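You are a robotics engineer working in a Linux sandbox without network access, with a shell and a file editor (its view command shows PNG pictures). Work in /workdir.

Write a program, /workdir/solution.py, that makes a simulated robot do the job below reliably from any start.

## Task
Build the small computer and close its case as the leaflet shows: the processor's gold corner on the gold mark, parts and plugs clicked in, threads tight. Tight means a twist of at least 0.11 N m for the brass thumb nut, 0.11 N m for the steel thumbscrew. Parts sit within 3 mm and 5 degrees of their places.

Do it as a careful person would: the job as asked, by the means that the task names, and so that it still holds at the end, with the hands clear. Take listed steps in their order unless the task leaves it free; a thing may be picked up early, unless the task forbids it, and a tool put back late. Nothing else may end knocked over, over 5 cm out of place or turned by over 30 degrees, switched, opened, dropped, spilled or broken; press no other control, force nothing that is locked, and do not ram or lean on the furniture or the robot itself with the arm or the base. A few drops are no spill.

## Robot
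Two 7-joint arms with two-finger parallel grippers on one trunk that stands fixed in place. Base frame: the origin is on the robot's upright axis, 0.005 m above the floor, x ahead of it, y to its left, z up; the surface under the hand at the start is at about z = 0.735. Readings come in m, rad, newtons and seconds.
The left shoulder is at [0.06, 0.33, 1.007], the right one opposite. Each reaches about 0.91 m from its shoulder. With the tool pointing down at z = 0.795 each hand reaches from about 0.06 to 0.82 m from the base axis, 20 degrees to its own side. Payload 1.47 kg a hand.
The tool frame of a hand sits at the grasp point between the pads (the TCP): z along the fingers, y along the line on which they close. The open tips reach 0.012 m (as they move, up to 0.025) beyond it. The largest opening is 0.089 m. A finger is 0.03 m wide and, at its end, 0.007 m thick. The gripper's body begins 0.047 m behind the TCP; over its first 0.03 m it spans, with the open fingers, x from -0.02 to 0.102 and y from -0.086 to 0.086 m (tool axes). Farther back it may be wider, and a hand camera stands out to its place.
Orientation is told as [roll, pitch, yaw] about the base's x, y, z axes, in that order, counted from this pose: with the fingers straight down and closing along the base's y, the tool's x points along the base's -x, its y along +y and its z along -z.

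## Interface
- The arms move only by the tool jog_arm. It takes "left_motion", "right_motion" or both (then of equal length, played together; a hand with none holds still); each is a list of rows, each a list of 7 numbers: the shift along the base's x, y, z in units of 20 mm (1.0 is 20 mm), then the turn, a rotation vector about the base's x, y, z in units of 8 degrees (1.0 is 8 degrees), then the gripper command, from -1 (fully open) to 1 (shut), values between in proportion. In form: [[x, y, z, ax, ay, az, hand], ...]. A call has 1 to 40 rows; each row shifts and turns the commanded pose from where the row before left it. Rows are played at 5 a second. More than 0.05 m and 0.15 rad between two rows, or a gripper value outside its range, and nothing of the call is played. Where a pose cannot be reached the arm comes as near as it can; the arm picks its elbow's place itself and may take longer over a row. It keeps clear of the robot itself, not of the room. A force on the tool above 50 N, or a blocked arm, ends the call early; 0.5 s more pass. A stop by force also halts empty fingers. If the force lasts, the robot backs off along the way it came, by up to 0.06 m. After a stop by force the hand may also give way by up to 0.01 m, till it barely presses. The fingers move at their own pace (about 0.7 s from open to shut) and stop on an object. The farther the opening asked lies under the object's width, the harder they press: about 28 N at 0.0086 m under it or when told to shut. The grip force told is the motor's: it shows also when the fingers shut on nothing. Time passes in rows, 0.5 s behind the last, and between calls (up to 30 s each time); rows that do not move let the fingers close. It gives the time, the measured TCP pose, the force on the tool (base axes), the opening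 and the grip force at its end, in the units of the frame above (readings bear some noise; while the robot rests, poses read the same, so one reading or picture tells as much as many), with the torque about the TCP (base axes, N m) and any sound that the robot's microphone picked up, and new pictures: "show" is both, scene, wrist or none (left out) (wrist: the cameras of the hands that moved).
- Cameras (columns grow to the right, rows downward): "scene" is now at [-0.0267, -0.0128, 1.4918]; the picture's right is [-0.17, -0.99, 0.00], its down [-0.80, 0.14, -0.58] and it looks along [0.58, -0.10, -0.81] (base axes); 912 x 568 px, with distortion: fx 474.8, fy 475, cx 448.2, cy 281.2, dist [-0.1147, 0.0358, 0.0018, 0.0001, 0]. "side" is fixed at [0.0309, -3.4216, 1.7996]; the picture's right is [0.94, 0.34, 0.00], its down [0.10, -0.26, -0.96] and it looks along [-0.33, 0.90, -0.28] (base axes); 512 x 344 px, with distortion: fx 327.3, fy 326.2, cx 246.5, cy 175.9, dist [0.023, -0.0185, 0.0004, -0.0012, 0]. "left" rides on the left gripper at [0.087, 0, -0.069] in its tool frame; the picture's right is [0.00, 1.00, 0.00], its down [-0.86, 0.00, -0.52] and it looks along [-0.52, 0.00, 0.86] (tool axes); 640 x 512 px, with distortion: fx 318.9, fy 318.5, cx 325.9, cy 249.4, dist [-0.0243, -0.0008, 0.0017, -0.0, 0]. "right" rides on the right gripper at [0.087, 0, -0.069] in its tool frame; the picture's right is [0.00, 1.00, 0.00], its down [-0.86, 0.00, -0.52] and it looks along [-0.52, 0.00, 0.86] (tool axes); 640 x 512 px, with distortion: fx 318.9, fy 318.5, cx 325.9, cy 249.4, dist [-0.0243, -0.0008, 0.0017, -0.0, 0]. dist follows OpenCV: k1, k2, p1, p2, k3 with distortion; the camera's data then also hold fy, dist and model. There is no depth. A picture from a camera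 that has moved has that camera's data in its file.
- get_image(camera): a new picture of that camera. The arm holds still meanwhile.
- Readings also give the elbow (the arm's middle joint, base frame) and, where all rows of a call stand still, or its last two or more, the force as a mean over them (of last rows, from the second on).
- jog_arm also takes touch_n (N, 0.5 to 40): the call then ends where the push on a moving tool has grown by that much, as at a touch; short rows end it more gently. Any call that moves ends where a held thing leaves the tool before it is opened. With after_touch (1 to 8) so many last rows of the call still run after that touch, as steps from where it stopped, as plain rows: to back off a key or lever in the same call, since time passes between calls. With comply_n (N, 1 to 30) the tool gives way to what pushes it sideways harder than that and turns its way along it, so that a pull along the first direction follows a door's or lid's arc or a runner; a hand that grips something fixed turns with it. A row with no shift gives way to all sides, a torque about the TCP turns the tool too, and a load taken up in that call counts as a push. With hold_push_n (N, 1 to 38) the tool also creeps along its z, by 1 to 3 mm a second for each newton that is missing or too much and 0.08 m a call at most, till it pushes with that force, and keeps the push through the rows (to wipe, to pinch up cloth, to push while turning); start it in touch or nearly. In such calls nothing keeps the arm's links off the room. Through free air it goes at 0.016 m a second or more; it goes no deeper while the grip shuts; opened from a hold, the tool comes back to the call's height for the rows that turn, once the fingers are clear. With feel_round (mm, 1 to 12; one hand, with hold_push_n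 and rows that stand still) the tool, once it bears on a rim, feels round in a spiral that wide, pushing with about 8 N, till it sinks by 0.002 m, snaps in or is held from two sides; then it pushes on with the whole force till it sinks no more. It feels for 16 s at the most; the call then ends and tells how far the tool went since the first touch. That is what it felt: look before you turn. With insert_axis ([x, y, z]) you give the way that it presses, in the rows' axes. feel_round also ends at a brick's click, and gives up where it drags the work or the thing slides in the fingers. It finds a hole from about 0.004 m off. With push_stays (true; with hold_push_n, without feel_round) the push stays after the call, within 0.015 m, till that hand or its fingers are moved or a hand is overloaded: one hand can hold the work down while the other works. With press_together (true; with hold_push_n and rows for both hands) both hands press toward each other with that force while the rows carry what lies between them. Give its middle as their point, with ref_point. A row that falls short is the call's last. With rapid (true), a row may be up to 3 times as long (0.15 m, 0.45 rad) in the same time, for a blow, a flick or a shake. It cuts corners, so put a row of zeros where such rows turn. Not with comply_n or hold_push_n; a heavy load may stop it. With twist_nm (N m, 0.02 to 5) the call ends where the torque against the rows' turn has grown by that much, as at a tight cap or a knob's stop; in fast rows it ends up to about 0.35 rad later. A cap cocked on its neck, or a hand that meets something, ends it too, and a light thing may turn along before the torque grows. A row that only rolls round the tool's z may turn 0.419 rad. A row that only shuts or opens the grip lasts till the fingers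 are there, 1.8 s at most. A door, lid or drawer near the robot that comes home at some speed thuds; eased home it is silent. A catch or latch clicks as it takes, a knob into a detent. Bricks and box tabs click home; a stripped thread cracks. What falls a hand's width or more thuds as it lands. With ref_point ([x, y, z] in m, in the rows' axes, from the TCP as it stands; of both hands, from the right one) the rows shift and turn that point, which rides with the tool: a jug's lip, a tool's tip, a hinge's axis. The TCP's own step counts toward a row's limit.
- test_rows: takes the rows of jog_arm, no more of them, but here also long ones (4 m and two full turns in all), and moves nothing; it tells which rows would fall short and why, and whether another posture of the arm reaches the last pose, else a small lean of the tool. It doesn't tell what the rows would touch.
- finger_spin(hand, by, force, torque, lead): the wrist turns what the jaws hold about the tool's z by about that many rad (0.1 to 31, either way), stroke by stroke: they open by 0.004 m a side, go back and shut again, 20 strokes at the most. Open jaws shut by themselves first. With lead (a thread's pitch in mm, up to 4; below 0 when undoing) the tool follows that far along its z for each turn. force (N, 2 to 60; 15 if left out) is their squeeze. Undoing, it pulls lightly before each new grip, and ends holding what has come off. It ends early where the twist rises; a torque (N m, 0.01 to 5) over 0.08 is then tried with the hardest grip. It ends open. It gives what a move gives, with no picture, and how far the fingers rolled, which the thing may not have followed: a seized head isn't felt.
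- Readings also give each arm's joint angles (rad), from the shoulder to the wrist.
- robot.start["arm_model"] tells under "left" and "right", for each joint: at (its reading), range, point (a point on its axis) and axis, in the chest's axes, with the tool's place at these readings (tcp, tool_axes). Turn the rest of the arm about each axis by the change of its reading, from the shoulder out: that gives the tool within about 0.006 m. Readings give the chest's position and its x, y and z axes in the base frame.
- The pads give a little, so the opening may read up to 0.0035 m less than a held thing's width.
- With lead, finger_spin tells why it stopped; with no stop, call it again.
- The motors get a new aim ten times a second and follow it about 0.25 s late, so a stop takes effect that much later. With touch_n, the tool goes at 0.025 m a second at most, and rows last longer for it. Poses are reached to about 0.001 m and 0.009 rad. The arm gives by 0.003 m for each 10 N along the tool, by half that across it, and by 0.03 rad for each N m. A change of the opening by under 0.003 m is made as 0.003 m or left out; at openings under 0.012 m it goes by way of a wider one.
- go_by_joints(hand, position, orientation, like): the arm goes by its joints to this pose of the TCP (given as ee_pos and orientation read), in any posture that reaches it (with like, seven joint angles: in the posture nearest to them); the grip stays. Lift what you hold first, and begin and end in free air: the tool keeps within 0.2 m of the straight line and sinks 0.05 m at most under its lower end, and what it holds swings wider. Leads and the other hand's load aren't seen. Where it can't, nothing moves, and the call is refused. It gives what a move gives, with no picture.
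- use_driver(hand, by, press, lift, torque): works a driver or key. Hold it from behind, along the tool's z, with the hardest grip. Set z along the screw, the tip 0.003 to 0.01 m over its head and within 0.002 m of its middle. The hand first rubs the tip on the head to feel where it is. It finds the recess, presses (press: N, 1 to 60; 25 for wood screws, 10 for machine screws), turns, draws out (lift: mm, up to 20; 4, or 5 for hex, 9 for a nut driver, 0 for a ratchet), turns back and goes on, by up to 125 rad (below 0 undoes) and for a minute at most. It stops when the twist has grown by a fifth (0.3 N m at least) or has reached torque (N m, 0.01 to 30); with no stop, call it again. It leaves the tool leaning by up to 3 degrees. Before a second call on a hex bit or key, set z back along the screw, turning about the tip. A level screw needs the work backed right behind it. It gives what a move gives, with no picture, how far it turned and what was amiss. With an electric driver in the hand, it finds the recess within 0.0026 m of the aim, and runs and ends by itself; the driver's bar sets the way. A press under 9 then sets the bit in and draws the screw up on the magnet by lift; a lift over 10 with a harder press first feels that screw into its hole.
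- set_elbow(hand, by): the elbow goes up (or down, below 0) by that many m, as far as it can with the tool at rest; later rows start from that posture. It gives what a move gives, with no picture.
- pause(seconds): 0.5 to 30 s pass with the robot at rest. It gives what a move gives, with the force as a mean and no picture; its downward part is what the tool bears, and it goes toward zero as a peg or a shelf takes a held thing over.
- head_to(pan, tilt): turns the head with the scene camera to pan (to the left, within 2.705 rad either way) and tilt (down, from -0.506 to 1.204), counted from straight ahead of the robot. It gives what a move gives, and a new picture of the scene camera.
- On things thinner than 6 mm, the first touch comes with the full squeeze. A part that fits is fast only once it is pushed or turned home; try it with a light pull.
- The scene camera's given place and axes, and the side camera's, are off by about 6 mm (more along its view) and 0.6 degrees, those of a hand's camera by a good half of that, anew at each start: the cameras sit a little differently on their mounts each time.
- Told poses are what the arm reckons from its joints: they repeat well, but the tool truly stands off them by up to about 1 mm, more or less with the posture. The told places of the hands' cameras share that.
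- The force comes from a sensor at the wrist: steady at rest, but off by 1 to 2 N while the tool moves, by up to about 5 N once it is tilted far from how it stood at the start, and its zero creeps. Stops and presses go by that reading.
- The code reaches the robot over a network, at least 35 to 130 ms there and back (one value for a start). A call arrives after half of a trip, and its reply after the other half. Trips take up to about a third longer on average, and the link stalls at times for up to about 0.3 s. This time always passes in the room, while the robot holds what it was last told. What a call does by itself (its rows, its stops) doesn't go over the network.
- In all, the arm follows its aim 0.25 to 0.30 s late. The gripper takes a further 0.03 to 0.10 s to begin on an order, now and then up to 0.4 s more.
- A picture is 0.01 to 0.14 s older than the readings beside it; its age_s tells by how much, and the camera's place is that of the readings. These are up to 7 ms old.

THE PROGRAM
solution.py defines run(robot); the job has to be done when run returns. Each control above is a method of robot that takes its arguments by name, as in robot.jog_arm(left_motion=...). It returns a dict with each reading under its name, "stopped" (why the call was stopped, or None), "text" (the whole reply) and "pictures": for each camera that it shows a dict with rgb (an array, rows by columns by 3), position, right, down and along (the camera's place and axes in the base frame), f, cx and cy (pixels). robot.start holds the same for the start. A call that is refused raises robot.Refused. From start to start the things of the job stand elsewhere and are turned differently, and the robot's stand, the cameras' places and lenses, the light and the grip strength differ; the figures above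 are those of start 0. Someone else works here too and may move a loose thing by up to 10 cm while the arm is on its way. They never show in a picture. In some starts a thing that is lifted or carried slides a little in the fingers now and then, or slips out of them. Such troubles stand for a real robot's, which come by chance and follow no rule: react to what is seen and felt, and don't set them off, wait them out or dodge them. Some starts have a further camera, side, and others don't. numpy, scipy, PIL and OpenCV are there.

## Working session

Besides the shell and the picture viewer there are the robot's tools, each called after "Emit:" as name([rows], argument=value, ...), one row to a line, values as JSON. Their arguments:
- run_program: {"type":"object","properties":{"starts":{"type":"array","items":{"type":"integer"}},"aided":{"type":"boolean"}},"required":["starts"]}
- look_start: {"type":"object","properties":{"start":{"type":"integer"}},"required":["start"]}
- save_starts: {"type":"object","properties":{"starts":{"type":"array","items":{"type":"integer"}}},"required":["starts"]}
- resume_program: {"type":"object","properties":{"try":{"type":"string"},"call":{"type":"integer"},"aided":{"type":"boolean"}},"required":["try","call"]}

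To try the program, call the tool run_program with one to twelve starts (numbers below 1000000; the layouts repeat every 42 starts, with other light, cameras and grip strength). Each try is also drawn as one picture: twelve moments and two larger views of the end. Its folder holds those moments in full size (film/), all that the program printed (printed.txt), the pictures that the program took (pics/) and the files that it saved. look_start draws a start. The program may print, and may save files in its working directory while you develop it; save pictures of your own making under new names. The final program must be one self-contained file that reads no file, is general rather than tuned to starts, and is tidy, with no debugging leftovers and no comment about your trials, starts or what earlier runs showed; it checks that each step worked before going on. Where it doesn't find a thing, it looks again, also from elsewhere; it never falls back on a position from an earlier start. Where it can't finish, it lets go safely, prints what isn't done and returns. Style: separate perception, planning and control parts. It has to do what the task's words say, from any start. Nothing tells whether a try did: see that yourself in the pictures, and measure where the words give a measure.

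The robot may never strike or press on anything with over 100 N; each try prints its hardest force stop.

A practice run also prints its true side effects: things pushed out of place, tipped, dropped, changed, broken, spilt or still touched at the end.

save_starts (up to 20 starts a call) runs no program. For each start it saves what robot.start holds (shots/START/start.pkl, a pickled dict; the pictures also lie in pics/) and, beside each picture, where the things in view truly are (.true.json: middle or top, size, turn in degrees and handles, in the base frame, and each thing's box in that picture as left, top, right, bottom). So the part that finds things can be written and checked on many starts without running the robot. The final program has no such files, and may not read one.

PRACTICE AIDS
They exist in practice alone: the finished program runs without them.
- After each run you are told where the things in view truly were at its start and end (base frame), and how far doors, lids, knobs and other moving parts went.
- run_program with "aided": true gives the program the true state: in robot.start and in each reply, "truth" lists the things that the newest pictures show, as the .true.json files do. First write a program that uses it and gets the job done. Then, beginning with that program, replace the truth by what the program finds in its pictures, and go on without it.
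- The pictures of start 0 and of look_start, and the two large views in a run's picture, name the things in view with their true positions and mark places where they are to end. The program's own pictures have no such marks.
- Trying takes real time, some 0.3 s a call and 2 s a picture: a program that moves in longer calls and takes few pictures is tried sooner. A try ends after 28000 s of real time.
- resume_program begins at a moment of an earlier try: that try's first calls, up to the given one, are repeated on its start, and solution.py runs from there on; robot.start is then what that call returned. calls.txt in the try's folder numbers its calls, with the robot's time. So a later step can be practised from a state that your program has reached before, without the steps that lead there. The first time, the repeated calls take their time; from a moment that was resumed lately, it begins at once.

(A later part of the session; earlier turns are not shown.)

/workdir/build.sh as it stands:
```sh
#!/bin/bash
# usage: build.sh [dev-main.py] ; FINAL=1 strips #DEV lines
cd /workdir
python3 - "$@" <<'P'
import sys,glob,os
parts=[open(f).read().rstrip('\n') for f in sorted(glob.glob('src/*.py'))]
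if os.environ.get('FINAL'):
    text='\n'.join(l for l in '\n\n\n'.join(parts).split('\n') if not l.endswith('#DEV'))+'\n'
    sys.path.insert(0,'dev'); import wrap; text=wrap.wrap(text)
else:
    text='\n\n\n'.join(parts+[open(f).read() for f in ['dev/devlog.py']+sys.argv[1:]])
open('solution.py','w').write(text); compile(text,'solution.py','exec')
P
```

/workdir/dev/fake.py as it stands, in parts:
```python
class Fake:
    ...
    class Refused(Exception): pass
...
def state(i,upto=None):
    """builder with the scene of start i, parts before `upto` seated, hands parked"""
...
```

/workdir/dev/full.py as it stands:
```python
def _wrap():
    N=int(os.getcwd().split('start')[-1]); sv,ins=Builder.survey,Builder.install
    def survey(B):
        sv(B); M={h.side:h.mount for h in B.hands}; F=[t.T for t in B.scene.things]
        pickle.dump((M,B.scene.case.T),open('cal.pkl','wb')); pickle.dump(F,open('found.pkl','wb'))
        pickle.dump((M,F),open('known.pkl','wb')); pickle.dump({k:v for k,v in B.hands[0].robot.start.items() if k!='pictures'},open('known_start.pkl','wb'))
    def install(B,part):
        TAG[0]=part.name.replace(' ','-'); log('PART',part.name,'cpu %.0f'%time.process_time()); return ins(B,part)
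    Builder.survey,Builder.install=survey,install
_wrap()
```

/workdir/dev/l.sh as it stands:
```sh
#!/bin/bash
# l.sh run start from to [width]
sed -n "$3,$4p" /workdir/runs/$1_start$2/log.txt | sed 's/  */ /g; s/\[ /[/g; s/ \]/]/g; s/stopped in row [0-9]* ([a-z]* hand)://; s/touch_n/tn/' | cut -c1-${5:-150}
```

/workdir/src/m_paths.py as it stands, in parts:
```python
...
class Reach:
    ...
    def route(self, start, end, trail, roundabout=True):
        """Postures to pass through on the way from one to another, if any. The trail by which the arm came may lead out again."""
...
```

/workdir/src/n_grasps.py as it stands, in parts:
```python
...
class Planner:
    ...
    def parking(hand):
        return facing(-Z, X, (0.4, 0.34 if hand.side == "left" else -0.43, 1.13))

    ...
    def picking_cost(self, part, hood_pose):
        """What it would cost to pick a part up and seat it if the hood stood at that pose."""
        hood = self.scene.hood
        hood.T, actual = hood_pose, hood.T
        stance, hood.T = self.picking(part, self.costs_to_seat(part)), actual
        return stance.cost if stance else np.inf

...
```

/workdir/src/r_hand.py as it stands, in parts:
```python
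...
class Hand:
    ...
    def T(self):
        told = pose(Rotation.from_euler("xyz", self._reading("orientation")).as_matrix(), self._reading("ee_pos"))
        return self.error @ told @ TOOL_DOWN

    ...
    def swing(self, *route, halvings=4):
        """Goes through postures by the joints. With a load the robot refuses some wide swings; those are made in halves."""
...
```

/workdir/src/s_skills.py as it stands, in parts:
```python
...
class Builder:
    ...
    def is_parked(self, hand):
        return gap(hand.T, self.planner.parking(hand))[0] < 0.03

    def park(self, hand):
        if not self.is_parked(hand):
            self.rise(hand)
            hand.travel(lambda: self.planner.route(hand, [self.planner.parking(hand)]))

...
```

```bash
cd /workdir; cat > /tmp/t.py <<'E'
exec(open('/workdir/dev/lab.py').read()); exec(open('/workdir/dev/fake.py').read())
log=lambda *a:None
np.set_printoptions(precision=2,suppress=True,linewidth=200)
B,S,P,p=state(145,'hood')
s=S.parts[-2]; t=time.time()
print([P.picking_cost(s,T) for T in (S.hood.T,S.case.T@S.hood.seat)],time.time()-t)
# the refused way to the parking place
B,S,P,p=state(145,'rear thumb'); L,R=B.hands
R.swing(np.array([0.262,0.4,0.426,1.977,-0.236,0.81,-0.75]))
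for q in ([0.68,-0.52,-0.09,2.37,-0.53,1.55,-0.15],[0.98,-0.09,0.23,2.67,-0.18,0.59,1.9],[1.42,0.38,-0.09,2.05,-1.,1.29,-2.47]): L.swing(np.array(q))
print(np.array(P.route(L,[P.parking(L)])))
L.swing(np.array([1.012,0.559,0.552,1.948,-1.162,1.649,-1.189]))
print(np.array(P.route(L,[P.parking(L)])))
# a robot that refuses all that lies near the first leg
L.swing(np.array([1.42,0.38,-0.09,2.05,-1.,1.29,-2.47]))
r=P.route(L,[P.parking(L)]); bad=(L.joints+r[0])/2; g=L.robot.go_by_joints; n=[0]
def go(hand,position,orientation,like):
    n[0]+=1
    if hand=='left' and np.linalg.norm(np.linspace(L.joints,like,60)-bad,axis=1).min()<0.4: raise L.robot.Refused('no')
    return g(hand,position,orientation,like)
L.robot.go_by_joints=go; t=time.time(); B.park(L); print(B.is_parked(L),len(L.refusals),n,time.time()-t)
E
OMP_NUM_THREADS=1 python3 /tmp/t.py 2>&1 | tail -20
```

```text
[8.020454046799856, 9.011215375512329] 39.23336601257324
[[ 0.6   0.44  0.86  2.02 -1.21  1.61 -0.02]
 [ 0.98 -0.09  0.23  2.67 -0.18  0.59  1.9 ]
 [ 0.58 -0.52 -0.01  2.37 -0.5   1.54 -0.18]
 [-0.13 -0.44  0.07  2.    0.03  1.59 -0.06]]
[[ 0.55 -0.28  0.36  2.65  0.25  1.23 -0.52]
 [-0.   -0.44 -0.02  2.   -0.01  1.58 -0.02]]
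True 1 [11] 2.400646209716797
```

```bash
cd /workdir; FINAL=1 ./build.sh && python3 dev/lint.py; ./build.sh dev/full.py && tar czf backups/src_0930.tgz src dev/*.py dev/*.sh build.sh; df -h /workdir | tail -1; du -sh runs; cat dev/keep.sh; ls runs | sed 's/_.*//' | uniq -c | tr '\n' ' '
```

```text
lint done 120
/dev/vda        252G   31G   51G  39% /
30G	runs
#!/bin/bash
# copies the surveys of a run into known/
for d in /workdir/runs/$1_start*; do n=${d##*start}; [ -f $d/known.pkl ] && cp $d/known.pkl /workdir/known/$n.pkl && cp $d/known_start.pkl /workdir/known/${n}_start.pkl; done
      1 003       3 004       1 005       4 006       1 007       8 008       1 009       1 010       2 011       4 012       1 013       4 014       5 015      10 016       6 017      10 018       3 019      12 020      12 021      12 022      12 023       4 024      12 025       9 026      12 027       9 028       6 029       6 030      12 031      10 032      12 033       6 034      12 035 
```

Emit:
run_program(starts=[146,147,148,149,150,151,152,153,154,155,156,157])

```text
start 146: the program ran to its end; ended at 2714 s after 1492 calls; force stops 0; side effects: none; picture: runs/036_start146/film.png
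truly, at the start (base frame, m): black case hood middle [0.556, -0.423, 0.811], turned 172.0 degrees; square processor middle [0.326, 0.063, 0.754], turned -87.0 degrees; low fan cooler middle [0.34, 0.255, 0.755], turned -114.0 degrees; blue memory module middle [0.504, 0.399, 0.757], turned -73.0 degrees; blue memory module middle [0.515, 0.363, 0.757], turned -73.0 degrees; green network card middle [0.531, 0.316, 0.778], turned -73.0 degrees; red sound card middle [0.544, 0.272, 0.778], turned -73.0 degrees; solid-state disk middle [0.394, 0.372, 0.79], turned -87.0 degrees; solid-state disk middle [0.354, 0.37, 0.79], turned -87.0 degrees; solid-state disk middle [0.314, 0.368, 0.79], turned -87.0 degrees; clock cell middle [0.329, 0.006, 0.749], turned -87.0 degrees; brass thumb nut middle [0.319, -0.29, 0.742], turned -49.0 degrees; brass thumb nut middle [0.297, -0.03, 0.744], turned -79.0 degrees; orange heat sink middle [0.654, 0.189, 0.745], turned -157.0 degrees; white case fan middle [0.311, 0.15, 0.748], turned 22.0 degrees; black power plug middle [0.573, -0.187, 0.787], turned 93.0 degrees
truly, at the end (base frame, m): black case hood middle [0.51, -0.045, 0.817], turned -87.0 degrees; low fan cooler middle [0.503, 0.007, 0.782], turned -87.0 degrees; green network card middle [0.563, 0.101, 0.789], turned -86.0 degrees; red sound card middle [0.565, 0.061, 0.789], turned -87.0 degrees; clock cell middle [0.419, 0.026, 0.761], turned -87.0 degrees; white case fan middle [0.607, -0.013, 0.815], turned -87.0 degrees; steel thumbscrew middle [0.608, 0.039, 0.862], turned -156.0 degrees; steel thumbscrew middle [0.616, -0.117, 0.862], turned -144.0 degrees; disk holder middle [0.353, 0.37, 0.75], turned -87.0 degrees; card holder middle [0.524, 0.331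, 0.749], turned -73.0 degrees
The computer is built and its case is closed.

start 147: the program ran to its end; ended at 1687 s after 954 calls; force stops 0; side effects: mini main lead is still touched; picture: runs/036_start147/film.png
truly, at the start (base frame, m): black case hood middle [0.712, -0.374, 0.822], turned -65.0 degrees; square processor middle [0.39, 0.08, 0.764], turned -78.0 degrees; low fan cooler middle [0.447, 0.289, 0.766], turned -177.0 degrees; blue memory module middle [0.546, 0.463, 0.768], turned -68.0 degrees; blue memory module middle [0.561, 0.428, 0.768], turned -68.0 degrees; green network card middle [0.581, 0.384, 0.789], turned -68.0 degrees; red sound card middle [0.598, 0.341, 0.789], turned -68.0 degrees; solid-state disk middle [0.425, 0.452, 0.801], turned -89.0 degrees; solid-state disk middle [0.385, 0.451, 0.801], turned -89.0 degrees; solid-state disk middle [0.345, 0.451, 0.801], turned -89.0 degrees; clock cell middle [0.402, 0.024, 0.76], turned -78.0 degrees; brass thumb nut middle [0.403, -0.142, 0.753], turned 4.0 degrees; brass thumb nut middle [0.439, 0.011, 0.754], turned 39.0 degrees; orange heat sink middle [0.702, 0.21, 0.756], turned 142.0 degrees; white case fan middle [0.359, 0.182, 0.758], turned 49.0 degrees; black power plug middle [0.675, -0.127, 0.797], turned 102.0 degrees
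truly, at the end (base frame, m): black case hood middle [0.689, -0.459, 0.822], turned 12.0 degrees; low fan cooler middle [0.574, 0.054, 0.793], turned -78.0 degrees; blue memory module middle [0.59, -0.02, 0.779], turned -78.0 degrees; blue memory module middle [0.585, 0.003, 0.779], turned -78.0 degrees; green network card middle [0.618, 0.155, 0.8], turned -78.0 degrees; red sound card middle [0.626, 0.116, 0.8], turned -78.0 degrees; solid-state disk middle [0.425, 0.452, 0.801], turned -89.0 degrees; solid-state disk middle [0.385, 0.451, 0.801], turned -89.0 degrees; solid-state disk middle [0.345, 0.451, 0.801], turned -89.0 degrees; clock cell middle [0.488, 0.059, 0.772], turned 102.0 degrees; brass thumb nut middle [0.531, 0.044, 0.801], turned -127.0 degrees; brass thumb nut middle [0.617, 0.063, 0.801], turned 126.0 degrees; white case fan middle [0.68, 0.05, 0.826], turned -77.0 degrees; black power plug middle [0.62, -0.042, 0.778], turned 103.0 degrees; red data plug middle [0.54, -0.06, 0.778], turned 102.0 degrees; steel thumbscrew middle [0.329, 0.065, 0.755], turned 55.0 degrees
The hands stay where they are, as the lead is caught on the fingers.
Not done: rear disk, middle disk, front disk, hood, left thumbscrew, right thumbscrew.

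start 148: the program ran to its end; ended at 3567 s after 1962 calls; force stops 0; side effects: none; picture: runs/036_start148/film.png
truly, at the start (base frame, m): black case hood middle [0.471, -0.513, 0.818], turned -99.0 degrees; square processor middle [0.394, 0.015, 0.76], turned -103.0 degrees; low fan cooler middle [0.465, 0.264, 0.761], turned -67.0 degrees; blue memory module middle [0.714, 0.355, 0.763], turned -126.0 degrees; blue memory module middle [0.692, 0.324, 0.763], turned -126.0 degrees; green network card middle [0.664, 0.284, 0.784], turned -126.0 degrees; red sound card middle [0.637, 0.247, 0.784], turned -126.0 degrees; solid-state disk middle [0.531, 0.396, 0.796], turned -92.0 degrees; solid-state disk middle [0.491, 0.397, 0.796], turned -92.0 degrees; solid-state disk middle [0.451, 0.398, 0.796], turned -92.0 degrees; clock cell middle [0.382, -0.041, 0.755], turned -103.0 degrees; brass thumb nut middle [0.387, 0.098, 0.749], turned -180.0 degrees; brass thumb nut middle [0.32, -0.04, 0.749], turned -140.0 degrees; orange heat sink middle [0.543, 0.181, 0.751], turned 78.0 degrees; white case fan middle [0.632, 0.143, 0.771], turned -115.0 degrees; black power plug middle [0.557, -0.24, 0.793], turned 77.0 degrees
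truly, at the end (base frame, m): black case hood middle [0.534, -0.085, 0.824], turned -103.0 degrees; low fan cooler middle [0.541, -0.033, 0.788], turned -103.0 degrees; red sound card middle [0.615, 0.001, 0.796], turned -102.0 degrees; solid-state disk middle [0.474, -0.2, 0.804], turned 77.0 degrees; steel thumbscrew middle [0.617, -0.184, 0.868], turned 7.0 degrees; disk holder middle [0.49, 0.397, 0.756], turned -91.0 degrees
The computer is built and its case is closed.

start 149: the program ran to its end; ended at 2850 s after 1555 calls; force stops 1, the hardest at 50 N; side effects: none; picture: runs/036_start149/film.png
truly, at the start (base frame, m): black case hood middle [0.536, -0.355, 0.814], turned 28.0 degrees; square processor middle [0.3, 0.129, 0.756], turned -87.0 degrees; low fan cooler middle [0.299, 0.314, 0.757], turned -81.0 degrees; blue memory module middle [0.49, 0.482, 0.759], turned -88.0 degrees; blue memory module middle [0.491, 0.444, 0.759], turned -88.0 degrees; green network card middle [0.494, 0.395, 0.78], turned -88.0 degrees; red sound card middle [0.496, 0.349, 0.78], turned -88.0 degrees; solid-state disk middle [0.363, 0.423, 0.792], turned -109.0 degrees; solid-state disk middle [0.325, 0.436, 0.792], turned -109.0 degrees; solid-state disk middle [0.287, 0.449, 0.792], turned -109.0 degrees; clock cell middle [0.303, 0.072, 0.751], turned -87.0 degrees; brass thumb nut middle [0.271, -0.017, 0.745], turned 180.0 degrees; brass thumb nut middle [0.338, -0.022, 0.746], turned 164.0 degrees; orange heat sink middle [0.318, 0.221, 0.747], turned 76.0 degrees; white case fan middle [0.629, 0.294, 0.75], turned -129.0 degrees; black power plug middle [0.546, -0.123, 0.789], turned 93.0 degrees
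truly, at the end (base frame, m): black case hood middle [0.484, 0.019, 0.82], turned -87.0 degrees; low fan cooler middle [0.478, 0.072, 0.784], turned -87.0 degrees; green network card middle [0.537, 0.165, 0.792], turned -87.0 degrees; red sound card middle [0.539, 0.125, 0.792], turned -87.0 degrees; orange heat sink middle [0.416, 0.145, 0.765], turned 92.0 degrees; white case fan middle [0.581, 0.051, 0.818], turned -87.0 degrees; steel thumbscrew middle [0.583, 0.103, 0.864], turned -126.0 degrees; steel thumbscrew middle [0.59, -0.053, 0.864], turned 8.0 degrees; disk holder middle [0.322, 0.438, 0.752], turned -111.0 degrees; card holder middle [0.492, 0.411, 0.751], turned -88.0 degrees
The computer is built and its case is closed.

start 150: the program ran to its end; ended at 2788 s after 1460 calls; force stops 0; side effects: none; picture: runs/036_start150/film.png
truly, at the start (base frame, m): black case hood middle [0.614, -0.364, 0.81], turned -177.0 degrees; square processor middle [0.325, 0.111, 0.753], turned -78.0 degrees; low fan cooler middle [0.321, 0.317, 0.754], turned -89.0 degrees; blue memory module middle [0.44, 0.514, 0.756], turned -73.0 degrees; blue memory module middle [0.451, 0.478, 0.756], turned -73.0 degrees; green network card middle [0.467, 0.431, 0.777], turned -73.0 degrees; red sound card middle [0.481, 0.388, 0.777], turned -73.0 degrees; solid-state disk middle [0.309, 0.469, 0.789], turned -70.0 degrees; solid-state disk middle [0.272, 0.455, 0.789], turned -70.0 degrees; solid-state disk middle [0.234, 0.442, 0.789], turned -70.0 degrees; clock cell middle [0.336, 0.055, 0.748], turned -78.0 degrees; brass thumb nut middle [0.27, 0.071, 0.74], turned 77.0 degrees; brass thumb nut middle [0.407, -0.192, 0.742],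 turned -148.0 degrees; orange heat sink middle [0.322, 0.238, 0.744], turned -71.0 degrees; white case fan middle [0.578, 0.293, 0.747], turned -174.0 degrees; black power plug middle [0.608, -0.098, 0.786], turned 102.0 degrees
truly, at the end (base frame, m): black case hood middle [0.495, 0.026, 0.816], turned -79.0 degrees; low fan cooler middle [0.479, 0.075, 0.781], turned 101.0 degrees; blue memory module middle [0.494, 0.001, 0.767], turned -79.0 degrees; blue memory module middle [0.49, 0.024, 0.767], turned -79.0 degrees; green network card middle [0.525, 0.176, 0.789], turned -78.0 degrees; red sound card middle [0.533, 0.137, 0.789], turned -78.0 degrees; solid-state disk middle [0.427, -0.116, 0.797], turned -79.0 degrees; solid-state disk middle [0.456, -0.11, 0.797], turned 101.0 degrees; solid-state disk middle [0.486, -0.104, 0.797], turned 101.0 degrees; white case fan middle [0.586, 0.07, 0.815], turned -79.0 degrees; black power plug middle [0.524, -0.023, 0.767], turned 101.0 degrees; steel thumbscrew middle [0.61, -0.032, 0.861], turned 30.0 degrees; steel thumbscrew middle [0.579, 0.121, 0.861], turned -81.0 degrees; card holder middle [0.46, 0.448, 0.748], turned -73.0 degrees; disk holder middle [0.271, 0.455, 0.749], turned -70.0 degrees
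The computer is built and its case is closed.

start 151: the program ran to its end; ended at 2751 s after 1479 calls; force stops 0; side effects: none; picture: runs/036_start151/film.png
truly, at the start (base frame, m): black case hood middle [0.525, -0.473, 0.82], turned -160.0 degrees; square processor middle [0.38, 0.055, 0.762], turned -94.0 degrees; low fan cooler middle [0.465, 0.186, 0.763], turned -11.0 degrees; blue memory module middle [0.627, 0.37, 0.765], turned -89.0 degrees; blue memory module middle [0.628, 0.332, 0.765], turned -89.0 degrees; green network card middle [0.631, 0.283, 0.786], turned -89.0 degrees; red sound card middle [0.631, 0.237, 0.786], turned -89.0 degrees; solid-state disk middle [0.499, 0.373, 0.798], turned -91.0 degrees; solid-state disk middle [0.459, 0.374, 0.798], turned -91.0 degrees; solid-state disk middle [0.419, 0.375, 0.798], turned -91.0 degrees; clock cell middle [0.376, -0.002, 0.757], turned -94.0 degrees; brass thumb nut middle [0.424, -0.016, 0.751], turned -16.0 degrees; brass thumb nut middle [0.321, -0.102, 0.751], turned 146.0 degrees; orange heat sink middle [0.689, 0.17, 0.753], turned -17.0 degrees; white case fan middle [0.554, 0.159, 0.773], turned -120.0 degrees; black power plug middle [0.596, -0.223, 0.795], turned 86.0 degrees
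truly, at the end (base frame, m): black case hood middle [0.55, -0.074, 0.826], turned -94.0 degrees; low fan cooler middle [0.549, -0.023, 0.79], turned -94.0 degrees; blue memory module middle [0.544, -0.098, 0.776], turned -94.0 degrees; green network card middle [0.619, 0.064, 0.798], turned -94.0 degrees; red sound card middle [0.617, 0.024, 0.798], turned -93.0 degrees; white case fan middle [0.65, -0.055, 0.824], turned -94.0 degrees; steel thumbscrew middle [0.647, -0.159, 0.87], turned 152.0 degrees; steel thumbscrew middle [0.657, -0.003, 0.87], turned -133.0 degrees; disk holder middle [0.457, 0.374, 0.758], turned -92.0 degrees; card holder middle [0.628, 0.299, 0.757], turned -90.0 degrees
The computer is built and its case is closed.

start 152: the program ran to its end; ended at 3170 s after 1753 calls; force stops 1, the hardest at 50 N; side effects: none; picture: runs/036_start152/film.png
truly, at the start (base frame, m): black case hood middle [0.454, -0.475, 0.811], turned -34.0 degrees; square processor middle [0.328, 0.062, 0.754], turned -99.0 degrees; low fan cooler middle [0.371, 0.281, 0.755], turned 85.0 degrees; blue memory module middle [0.619, 0.374, 0.757], turned -78.0 degrees; blue memory module middle [0.627, 0.337, 0.757], turned -78.0 degrees; green network card middle [0.639, 0.29, 0.778], turned -78.0 degrees; red sound card middle [0.649, 0.245, 0.778], turned -78.0 degrees; solid-state disk middle [0.488, 0.406, 0.79], turned -69.0 degrees; solid-state disk middle [0.45, 0.392, 0.79], turned -69.0 degrees; solid-state disk middle [0.413, 0.378, 0.79], turned -69.0 degrees; clock cell middle [0.319, 0.006, 0.749], turned -99.0 degrees; brass thumb nut middle [0.322, -0.166, 0.742], turned 173.0 degrees; brass thumb nut middle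 [0.34, -0.129, 0.754], turned -17.0 degrees; orange heat sink middle [0.319, 0.2, 0.745], turned -138.0 degrees; white case fan middle [0.679, 0.043, 0.748], turned -13.0 degrees; black power plug middle [0.518, -0.234, 0.787], turned 81.0 degrees
truly, at the end (base frame, m): black case hood middle [0.487, -0.082, 0.817], turned -99.0 degrees; low fan cooler middle [0.49, -0.03, 0.782], turned -99.0 degrees; green network card middle [0.568, 0.049, 0.789], turned -99.0 degrees; red sound card middle [0.561, 0.01, 0.789], turned -99.0 degrees; solid-state disk middle [0.374, -0.19, 0.797], turned 81.0 degrees; solid-state disk middle [0.404, -0.195, 0.797], turned -100.0 degrees; solid-state disk middle [0.434, -0.2, 0.797], turned -99.0 degrees; steel thumbscrew middle [0.6, -0.02, 0.862], turned -144.0 degrees; steel thumbscrew middle [0.575, -0.174, 0.862], turned -16.0 degrees; disk holder middle [0.45, 0.393, 0.75], turned -69.0 degrees
The computer is built and its case is closed.

start 153: the program ran to its end; ended at 2170 s after 1161 calls; force stops 0; side effects: none; picture: runs/036_start153/film.png
truly, at the start (base frame, m): black case hood middle [0.532, -0.452, 0.814], turned 176.0 degrees; square processor middle [0.308, 0.088, 0.756], turned -94.0 degrees; low fan cooler middle [0.384, 0.221, 0.758], turned -78.0 degrees; blue memory module middle [0.63, 0.328, 0.76], turned -97.0 degrees; blue memory module middle [0.625, 0.29, 0.76], turned -97.0 degrees; green network card middle [0.62, 0.242, 0.781], turned -97.0 degrees; red sound card middle [0.614, 0.196, 0.781], turned -97.0 degrees; solid-state disk middle [0.458, 0.394, 0.793], turned -101.0 degrees; solid-state disk middle [0.419, 0.402, 0.793], turned -101.0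 degrees; solid-state disk middle [0.38, 0.41, 0.793], turned -101.0 degrees; clock cell middle [0.304, 0.031, 0.752], turned -94.0 degrees; brass thumb nut middle [0.253, -0.019, 0.745], turned -137.0 degrees; brass thumb nut middle [0.324, 0.152, 0.745], turned -103.0 degrees; orange heat sink middle [0.277, 0.216, 0.748], turned 31.0 degrees; white case fan middle [0.579, 0.478, 0.75], turned -81.0 degrees; black power plug middle [0.521, -0.193, 0.79], turned 86.0 degrees
truly, at the end (base frame, m): black case hood middle [0.532, -0.452, 0.814], turned 176.0 degrees; low fan cooler middle [0.477, 0.009, 0.785], turned -94.0 degrees; blue memory module middle [0.471, -0.066, 0.771], turned -94.0 degrees; blue memory module middle [0.473, -0.042, 0.771], turned -94.0 degrees; green network card middle [0.62, 0.239, 0.781], turned -97.0 degrees; red sound card middle [0.53, 0.037, 0.79], turned -95.0 degrees; solid-state disk middle [0.458, 0.394, 0.793], turned -101.0 degrees; solid-state disk middle [0.419, 0.402, 0.793], turned -101.0 degrees; solid-state disk middle [0.38, 0.41, 0.793], turned -101.0 degrees; clock cell middle [0.395, 0.039, 0.764], turned 86.0 degrees; brass thumb nut middle [0.433, 0.013, 0.793], turned 39.0 degrees; brass thumb nut middle [0.52, 0.006, 0.793], turned -141.0 degrees; orange heat sink middle [0.425, 0.09, 0.765], turned 86.0 degrees; white case fan middle [0.579, 0.478, 0.75], turned -81.0 degrees; black power plug middle [0.521, -0.192, 0.79], turned 86.0 degrees; red data plug middle [0.471, -0.189, 0.788], turned 146.0 degrees
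Gave up, as the fingers missed it.
Not done: sound card, network card, case fan, data plug, power plug, rear disk, middle disk, front disk, hood, left thumbscrew, right thumbscrew.

start 154: the program ran to its end; ended at 2572 s after 1413 calls; force stops 0; side effects: none; picture: runs/036_start154/film.png
truly, at the start (base frame, m): black case hood middle [0.566, -0.413, 0.825], turned -109.0 degrees; square processor middle [0.307, 0.108, 0.767], turned -87.0 degrees; low fan cooler middle [0.368, 0.418, 0.769], turned -78.0 degrees; blue memory module middle [0.522, 0.582, 0.771], turned -85.0 degrees; blue memory module middle [0.526, 0.545, 0.771], turned -85.0 degrees; green network card middle [0.532, 0.496, 0.792], turned -85.0 degrees; red sound card middle [0.536, 0.45, 0.792], turned -85.0 degrees; solid-state disk middle [0.384, 0.524, 0.804], turned -108.0 degrees; solid-state disk middle [0.346, 0.537, 0.804], turned -108.0 degrees; solid-state disk middle [0.309, 0.549, 0.804], turned -108.0 degrees; clock cell middle [0.31, 0.051, 0.763], turned -87.0 degrees; brass thumb nut middle [0.292, 0.185, 0.756], turned 98.0 degrees; brass thumb nut middle [0.282, 0.282, 0.756], turned -7.0 degrees; orange heat sink middle [0.346, 0.321, 0.759], turned -132.0 degrees; white case fan middle [0.576, 0.339, 0.761], turned 21.0 degrees; black power plug middle [0.549, -0.052, 0.8], turned 91.0 degrees
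truly, at the end (base frame, m): black case hood middle [0.493, 0.093, 0.831], turned -89.0 degrees; low fan cooler middle [0.486, 0.145, 0.796], turned -89.0 degrees; green network card middle [0.549, 0.236, 0.803], turned -89.0 degrees; red sound card middle [0.55, 0.196, 0.803], turned -89.0 degrees; steel thumbscrew middle [0.595, 0.017, 0.875], turned -158.0 degrees; steel thumbscrew middle [0.593, 0.173, 0.875], turned 85.0 degrees; disk holder middle [0.346, 0.537, 0.764], turned -108.0 degrees; card holder middle [0.528, 0.512, 0.762], turned -85.0 degrees
The computer is built and its case is closed.

start 155: the program ran to its end; ended at 2623 s after 1414 calls; force stops 0; side effects: none; picture: runs/036_start155/film.png
truly, at the start (base frame, m): black case hood middle [0.659, -0.184, 0.812], turned -1.0 degrees; square processor middle [0.345, 0.232, 0.754], turned -83.0 degrees; low fan cooler middle [0.526, 0.712, 0.756], turned 101.0 degrees; blue memory module middle [0.501, 0.596, 0.758], turned -89.0 degrees; blue memory module middle [0.501, 0.558, 0.758], turned -89.0 degrees; green network card middle [0.504, 0.509, 0.778], turned -90.0 degrees; red sound card middle [0.504, 0.463, 0.778], turned -90.0 degrees; solid-state disk middle [0.361, 0.554, 0.791], turned -82.0 degrees; solid-state disk middle [0.321, 0.549, 0.791], turned -82.0 degrees; solid-state disk middle [0.281, 0.543, 0.791], turned -82.0 degrees; clock cell middle [0.352, 0.175, 0.749], turned -83.0 degrees; brass thumb nut middle [0.315, 0.006, 0.743], turned 29.0 degrees; brass thumb nut middle [0.44, 0.36, 0.743], turned 152.0 degrees; orange heat sink middle [0.543, 0.386, 0.746], turned -138.0 degrees; white case fan middle [0.313, 0.4, 0.748],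 turned 3.0 degrees; black power plug middle [0.588, -0.001, 0.787], turned 97.0 degrees
truly, at the end (base frame, m): black case hood middle [0.515, 0.137, 0.818], turned -83.0 degrees; green network card middle [0.558, 0.286, 0.79], turned -84.0 degrees; red sound card middle [0.563, 0.246, 0.79], turned -83.0 degrees; steel thumbscrew middle [0.608, 0.227, 0.862], turned -3.0 degrees; steel thumbscrew middle [0.626, 0.072, 0.862], turned -52.0 degrees; disk holder middle [0.32, 0.548, 0.751], turned -82.0 degrees
The computer is built and its case is closed.

start 156: the program ran to its end; ended at 3012 s after 1664 calls; force stops 0; side effects: none; picture: runs/036_start156/film.png
truly, at the start (base frame, m): black case hood middle [0.678, -0.297, 0.812], turned -178.0 degrees; square processor middle [0.321, 0.14, 0.754], turned -87.0 degrees; low fan cooler middle [0.359, 0.325, 0.756], turned -87.0 degrees; blue memory module middle [0.588, 0.439, 0.758], turned -104.0 degrees; blue memory module middle [0.579, 0.402, 0.758], turned -104.0 degrees; green network card middle [0.569, 0.354, 0.779], turned -104.0 degrees; red sound card middle [0.558, 0.309, 0.779], turned -104.0 degrees; solid-state disk middle [0.39, 0.419, 0.791], turned -85.0 degrees; solid-state disk middle [0.351, 0.416, 0.791], turned -85.0 degrees; solid-state disk middle [0.311, 0.413, 0.791], turned -85.0 degrees; clock cell middle [0.325, 0.083, 0.75], turned -87.0 degrees; brass thumb nut middle [0.272, -0.11, 0.741], turned 76.0 degrees; brass thumb nut middle [0.35, 0.042, 0.746], turned -133.0 degrees; orange heat sink middle [0.275, 0.497, 0.746], turned 32.0 degrees; white case fan middle [0.391, 0.251, 0.748], turned -19.0 degrees; black power plug middle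 [0.571, -0.109, 0.788], turned 93.0 degrees
truly, at the end (base frame, m): black case hood middle [0.507, 0.035, 0.818], turned -86.0 degrees; low fan cooler middle [0.498, 0.084, 0.783], turned -86.0 degrees; red sound card middle [0.56, 0.139, 0.79], turned -85.0 degrees; clock cell middle [0.414, 0.103, 0.763], turned -86.0 degrees; steel thumbscrew middle [0.613, -0.038, 0.863], turned 84.0 degrees; steel thumbscrew middle [0.604, 0.118, 0.863], turned -132.0 degrees; disk holder middle [0.351, 0.416, 0.751], turned -85.0 degrees
The computer is built and its case is closed.

start 157: the program ran to its end; ended at 2621 s after 1444 calls; force stops 0; side effects: none; picture: runs/036_start157/film.png
truly, at the start (base frame, m): black case hood middle [0.446, -0.47, 0.823], turned -176.0 degrees; square processor middle [0.377, 0.131, 0.765], turned -98.0 degrees; low fan cooler middle [0.55, 0.562, 0.767], turned -104.0 degrees; blue memory module middle [0.646, 0.418, 0.769], turned -96.0 degrees; blue memory module middle [0.642, 0.38, 0.769], turned -96.0 degrees; green network card middle [0.639, 0.331, 0.79], turned -96.0 degrees; red sound card middle [0.634, 0.285, 0.79], turned -96.0 degrees; solid-state disk middle [0.502, 0.428, 0.802], turned -102.0 degrees; solid-state disk middle [0.463, 0.437, 0.802], turned -102.0 degrees; solid-state disk middle [0.424, 0.446, 0.802], turned -102.0 degrees; clock cell middle [0.369, 0.075, 0.761], turned -98.0 degrees; brass thumb nut middle [0.445, 0.315, 0.754], turned -155.0 degrees; brass thumb nut middle [0.61, -0.248, 0.754], turned 80.0 degrees; orange heat sink middle [0.36, 0.216, 0.757], turned 121.0 degrees; white case fan middle [0.552, 0.206, 0.759], turned 19.0 degrees; black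 power plug middle [0.562, -0.177, 0.798], turned 83.0 degrees
truly, at the end (base frame, m): black case hood middle [0.526, -0.025, 0.829], turned -98.0 degrees; low fan cooler middle [0.528, 0.027, 0.794], turned -98.0 degrees; green network card middle [0.604, 0.108, 0.801], turned -97.0 degrees; red sound card middle [0.599, 0.068, 0.801], turned -96.0 degrees; steel thumbscrew middle [0.638, 0.039, 0.873], turned 113.0 degrees; steel thumbscrew middle [0.617, -0.116, 0.873], turned -170.0 degrees; disk holder middle [0.463, 0.437, 0.762], turned -103.0 degrees; card holder middle [0.638, 0.347, 0.76], turned -96.0 degrees
The computer is built and its case is closed.
```

```bash
cd /workdir; dev/keep.sh 036; n=$(grep -n "^PART power plug" runs/036_start147/log.txt | head -1 | cut -d: -f1); t=$(wc -l < runs/036_start147/log.txt); echo $n $t; dev/l.sh 036 147 $((t-75)) $t 190
```

```text
1137 1248
 #897 t=1600.1 L go_ p [585. 2. 908.6] err [-0.3 -0. 0.] F [-0.7 -0.1 -0.1] w 28.4 q [-0.74 0.95 1.28 2.1 -0.03 0.2 -2.77]
 #898 t=1601.7 L jog {'tn': 8} p [584.8 1.5 888.2] err [-0.4 -0.5 -0.4] F [-0.9 -0.7 -0.3] w 28.4 
 #899 t=1602.9 L jog p [598.2 -58.3 845.6] err [-0.1 -0.1 -0.2] F [-0.8 -0.3 0.2] w 28.4 
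 follow power plug near 0.46 far 0.50 c 0.74 n 497 moved [0.74 0.39 -1.12 -0.21 -2.43 0.14]
 follow power plug near 0.83 far 0.83 c 0.59 n 127 moved [0.29 -0.38 -0.04 -0.38 0.1 0.1]
 #902 t=1604.1 L jog {'tn': 8} p [598.5 -56.2 844.7] err [0.3 0.5 -0.8] F [-0.8 -0.6 0.3] w 28.4 
 #903 t=1606.7 L jog {'tn': 6} p [622.2 -77. 830.2] err [-0.5 -0.9 0.4] F [-0.8 -0.6 -0.1] w 28.4 
 #904 t=1607.9 L jog p [622.7 -75.8 829.9] err [0. 0.3 0.1] F [-0.4 -0.5 0.1] w 11.2 
 #905 t=1608.9 R jog p [661.8 -100. 833.1] err [0.3 0.4 0.1] F [-0.4 0. 1.1] w 40.8 
 #906 t=1610.3 R jog p [670.6 -163.4 922.4] err [-0. -0.2 -0.4] F [-0.2 0.3 1.] w 40.8 
 seat cost 1.40 open 16.8 [616.4 -42.3 802.7 -180. -0. -167.7]
 #907 t=1614.1 R go_ p [399.2 -430. 1129.6] err [-0.8 -0. -0.4] F [-0.1 0. 1.1] w 40.8 q [-0.34 -0.4 0.04 1.96 0.01 1.58 -0.3]
 #908 t=1615.6 L jog {'tn': 8} p [621.4 -76.7 829.6] err [-0. -0.9 -0.8] F [1.9 -2.6 -3.4] w 10.8 
 #909 t=1616.8 R jog p [399.9 -429.8 1129.4] err [-0.1 0.2 -0.6] F [-0.3 0. 1.] w 0.0 
 #910 t=1619.6 R go_ p [531.8 -307.9 1097.2] err [0.4 0.2 -0.4] F [-0.2 0.1 1.1] w 0.0 q [-0.36 0.07 0.14 1.66 0.54 1.61 1.25]
 #911 t=1621.9 R go_ p [624.1 -215.4 882.1] err [-0.5 0.6 -0.4] F [-0.4 0.2 1.4] w 0.0 q [-0.14 0.55 0.01 1.77 1.1 1.27 2.6]
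 watch 
 anchor 0.49 1039 [0.12 -0.23 0.26 -0.04 -0.05 -0.04] 0.56 1033 [-0.09 0.43 0.05 0.06 0.08 -0.03]
 follow power plug near 0.54 far 0.55 c 0.59 n 381 moved [0.28 -0.3 -0.89 -0.24 -0.27 0.54]
 #914 t=1624.9 R go_ p [529.1 -303.7 1055.6] err [-0.4 0.3 -0.4] F [-0.1 0.4 0.9] w 0.0 q [-0.05 0.06 -0.16 1.78 0.54 1.51 1.21]
 #915 t=1627.4 R go_ p [399.7 -430. 1130.2] err [-0.3 -0. 0.2] F [0.1 0. 0.7] w 0.0 q [-0.21 -0.4 -0.06 1.96 -0.02 1.57 -0.26]
 #916 t=1629.8 L jog {'tn': 8} p [615.9 -44.2 820.5] err [-0.7 -2.4 1.3] F [0.4 -4.7 -0.9] w 10.8 
 #917 t=1632.1 R go_ p [642.7 -188.4 881.9] err [0.2 0.3 -0.4] F [-0.6 0.2 1.5] w 0.0 q [-0.19 0.66 0.13 1.61 0.99 1.28 -0.8]
 watch 
 anchor 0.47 1220 [-0.15 -0.02 -0.01 0.06 -0.02 -0.04] 0.67 971 [-0.76 -0.02 0.33 0.01 0.21 0.02]
 over seat [0.04 -1.5 18.79 -0.05 -0.14 -0.03]
 #920 t=1633.9 L jog p [616.8 -43.6 816.1] err [0.4 -1.7 2.9] F [0. -3.5 0.8] w 10.8 
 #921 t=1635.9 L jog {'tn': 3} p [616.6 -43.7 811.9] err [0.2 -1.8 16.] F [-0.4 -3.4 1.1] w 10.8  TOUCH 
 down? [-0.06 -1.91 10.1 -0.11 -0.25 -0.03]
 #922 t=1641.9 L jog p [616.5 -42. 810.5] err [0.9 -0.8 1.6] F [2.1 -5.3 1.5] w 11.2 
 wiggled 0.6 [-0.07 -0.31 8.67 -0.22 0.15 0.03] [-0.04 -0.16 -0.08]
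 #923 t=1643.2 L jog p [616.3 -41.7 810.7] err [-0.2 0.3 0.2] F [-0.3 -3.4 1.4] w 11.2 
 #924 t=1644.7 L jog {'tn': 3} p [616.2 -41.9 810.7] err [-0.3 0.1 12.1] F [0.2 -3.4 0.6] w 11.2  TOUCH 
 down? [-0.35 -0.17 8.87 -0.22 0.15 -0.32]
 #925 t=1650.7 L jog p [616.5 -42.3 809.8] err [0.9 -1.1 2.1] F [2.1 -5.3 1.5] w 11.2 
 wiggled 1.2 [-0.13 -0.6 7.97 -0.22 0.15 0.08] [0. -0.13 -0.08]
 #926 t=1651.9 L jog p [616.5 -42.3 810.3] err [0. 0. 0.5] F [-0.1 -3.5 1.6] w 11.2 
 #927 t=1653.3 L jog p [616.4 -41.8 809.1] err [1.5 -0.6 4.7] F [2. -4.7 5.3] w 11.2 
 pressed 7 [2. -1.2 4.5] [-0.01 -0.18 -0.08] sank 1.2 over floor 9.3 False
 #928 t=1654.5 L jog p [616.6 -41.9 808.6] err [1.3 -0.7 5.7] F [0.1 -4. 6.7] w 11.2 
 pressed 7 [0.1 -0.5 5.9] [0.09 -0.07 -0.08] sank 0.5 over floor 8.8 False
 #929 t=1655.9 L jog p [616.5 -42.1 808.] err [2.8 -1.6 10.3] F [-0.2 -2.8 12.4] w 10.8 
 pressed 12 [-0.2 0.7 11.6] [0.06 -0.11 -0.03] sank 0.6 over floor 8.2 False
 #930 t=1657.3 L jog p [616.6 -42. 807.2] err [4.2 -3. 14.3] F [0. -3.9 15.4] w 10.8 
 pressed 17 [0. -0.4 14.6] [-0.04 -0.13 -0.1] sank 0.8 over floor 7.4 False
 #931 t=1658.7 L jog p [616.2 -41.8 806.2] err [5.7 -3.7 19.7] F [1.8 -4.3 21.5] w 11.2 
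 pressed 22 [1.8 -0.8 20.7] [0.05 -0.26 -0.16] sank 1.0 over floor 6.4 False
 #932 t=1660.3 L jog p [616.2 -41.8 806.2] err [0. 0. 0.] F [1.8 -5.8 -0.4] w 11.2 
 FELT power plug [-0.2 -0.16 4.38 -0.39 -0.03 0.2]
 #933 t=1661.7 L jog p [616.2 -41.7 806.2] err [1.5 -0. 6.3] F [-0.4 -3.4 7.8] w 11.2 
 pressed 7 [-0.4 0.1 7.] [0.07 -0.07 -0.25] sank 0.0 over floor 6.0 False
 #934 t=1663.1 L jog p [616.2 -41.9 806.2] err [3. -1.1 10.7] F [0.7 -3.2 11.7] w 11.2 
 pressed 12 [0.7 0.3 10.9] [0.01 -0.14 -0.07] sank -0.0 over floor 6.0 False
 #935 t=1664.5 L jog p [616.1 -41.7 806.1] err [3.8 -2.4 15.8] F [-1.2 -3.1 19.] w 11.2 
 pressed 17 [-1.2 0.4 18.2] [0.02 -0.04 -0.08] sank 0.1 over floor 5.9 False
 #936 t=1665.9 L jog p [616.1 -41.7 806.] err [5.4 -3.1 19.4] F [-0.1 -3.3 21.7] w 11.2 
 pressed 22 [-0.1 0.2 20.9] [0.05 -0.19 -0.08] sank 0.1 over floor 5.8 False
 #937 t=1667.3 L jog p [616.2 -42.2 802.5] err [7.1 -4.8 21.2] F [3.2 -5.8 22.2] w 11.2 {'heard': 'snap'}
 pressed 27 [3.2 -2.3 21.4] [0.02 -0.26 -0.13] sank 3.5 over floor 2.3 True
 #938 t=1669.0 L jog p [616.2 -42.3 802.5] err [0. -0.1 0.] F [1.2 -4.2 -0.2] w 11.2 
 #939 t=1670.0 L jog p [615.6 -41.5 802.3] err [-0.6 0.7 -0.2] F [-0.1 -3.3 1.2] w 17.2 
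 #940 t=1671.2 L jog {'tn': 7} p [613.5 -41.4 802.7] err [16.8 5.1 -2.8] F [1.5 -3.8 -1.3] w 16.8  TOUCH 
 #941 t=1672.3 L jog {'tn': 4} p [613.8 -41.2 802.8] err [0.3 0.2 -89.9] F [2.2 -3.8 -2.1] w 16.8  TOUCH 
 #942 t=1673.3 L jog {'tn': 7} p [613.6 -41. 802.8] err [-0.2 0.2 0.3] F [3.9 -4.7 -1.8] w 16.8 
 #943 t=1674.5 L jog {'tn': 7} p [612.5 -41.4 803.] err [30.5 8.3 -2.5] F [3.7 -4.3 -2.] w 16.8  TOUCH 
 #944 t=1675.5 L jog {'tn': 4} p [613.1 -41.2 803.1] err [0.6 0.2 -89.9] F [2.4 -4. -1.9] w 16.8  TOUCH 
 #945 t=1676.5 L jog {'tn': 7} p [613. -41.3 803.1] err [-0.1 -0.1 0.6] F [4. -3.5 -1.4] w 16.8 
 #946 t=1677.8 L jog {'tn': 7} p [611.8 -41.7 802.8] err [28.5 13.8 -2.7] F [3.9 -4.2 -2.1] w 17.2  TOUCH 
 #947 t=1678.8 L jog {'tn': 4} p [612.4 -41.6 803.] err [0.6 0.1 -89.8] F [3.4 -3.9 -1.5] w 16.8  TOUCH 
 #948 t=1679.8 L jog {'tn': 7} p [612.4 -41.6 803.1] err [0. 0. 0.6] F [3.8 -3.9 -1.3] w 16.8 
 #949 t=1681.2 L jog {'tn': 7} p [623.7 -40.5 805.7] err [-2.3 -0.4 0.2] F [-1.4 -1.1 -0.3] w 17.2 
 #950 t=1682.3 L jog {'tn': 4} p [624.4 -41.5 808.5] err [-1.6 -1.4 -87.] F [0.5 -1.4 0.6] w 17.2  TOUCH 
 #951 t=1683.5 L jog {'tn': 7} p [623.2 -40.7 800.4] err [-1.1 0.8 -2.1] F [-0.5 -0.7 -1.2] w 17.2 
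 #952 t=1685.2 L jog {'tn': 7} p [609.2 -42.5 801.3] err [37. 9.3 -4.2] F [3.7 -1.7 -1.9] w 17.2  TOUCH 
 #953 t=1686.3 L jog {'tn': 4} p [609.3 -42.6 801.3] err [0.1 -0.1 -90.] F [2.5 -1.1 -2.7] w 17.2  TOUCH 
 #954 t=1687.3 L jog {'tn': 7} p [609. -42.5 801.6] err [-0.3 0.1 -0.9] F [2.9 -1.5 -3.5] w 17.2 
```

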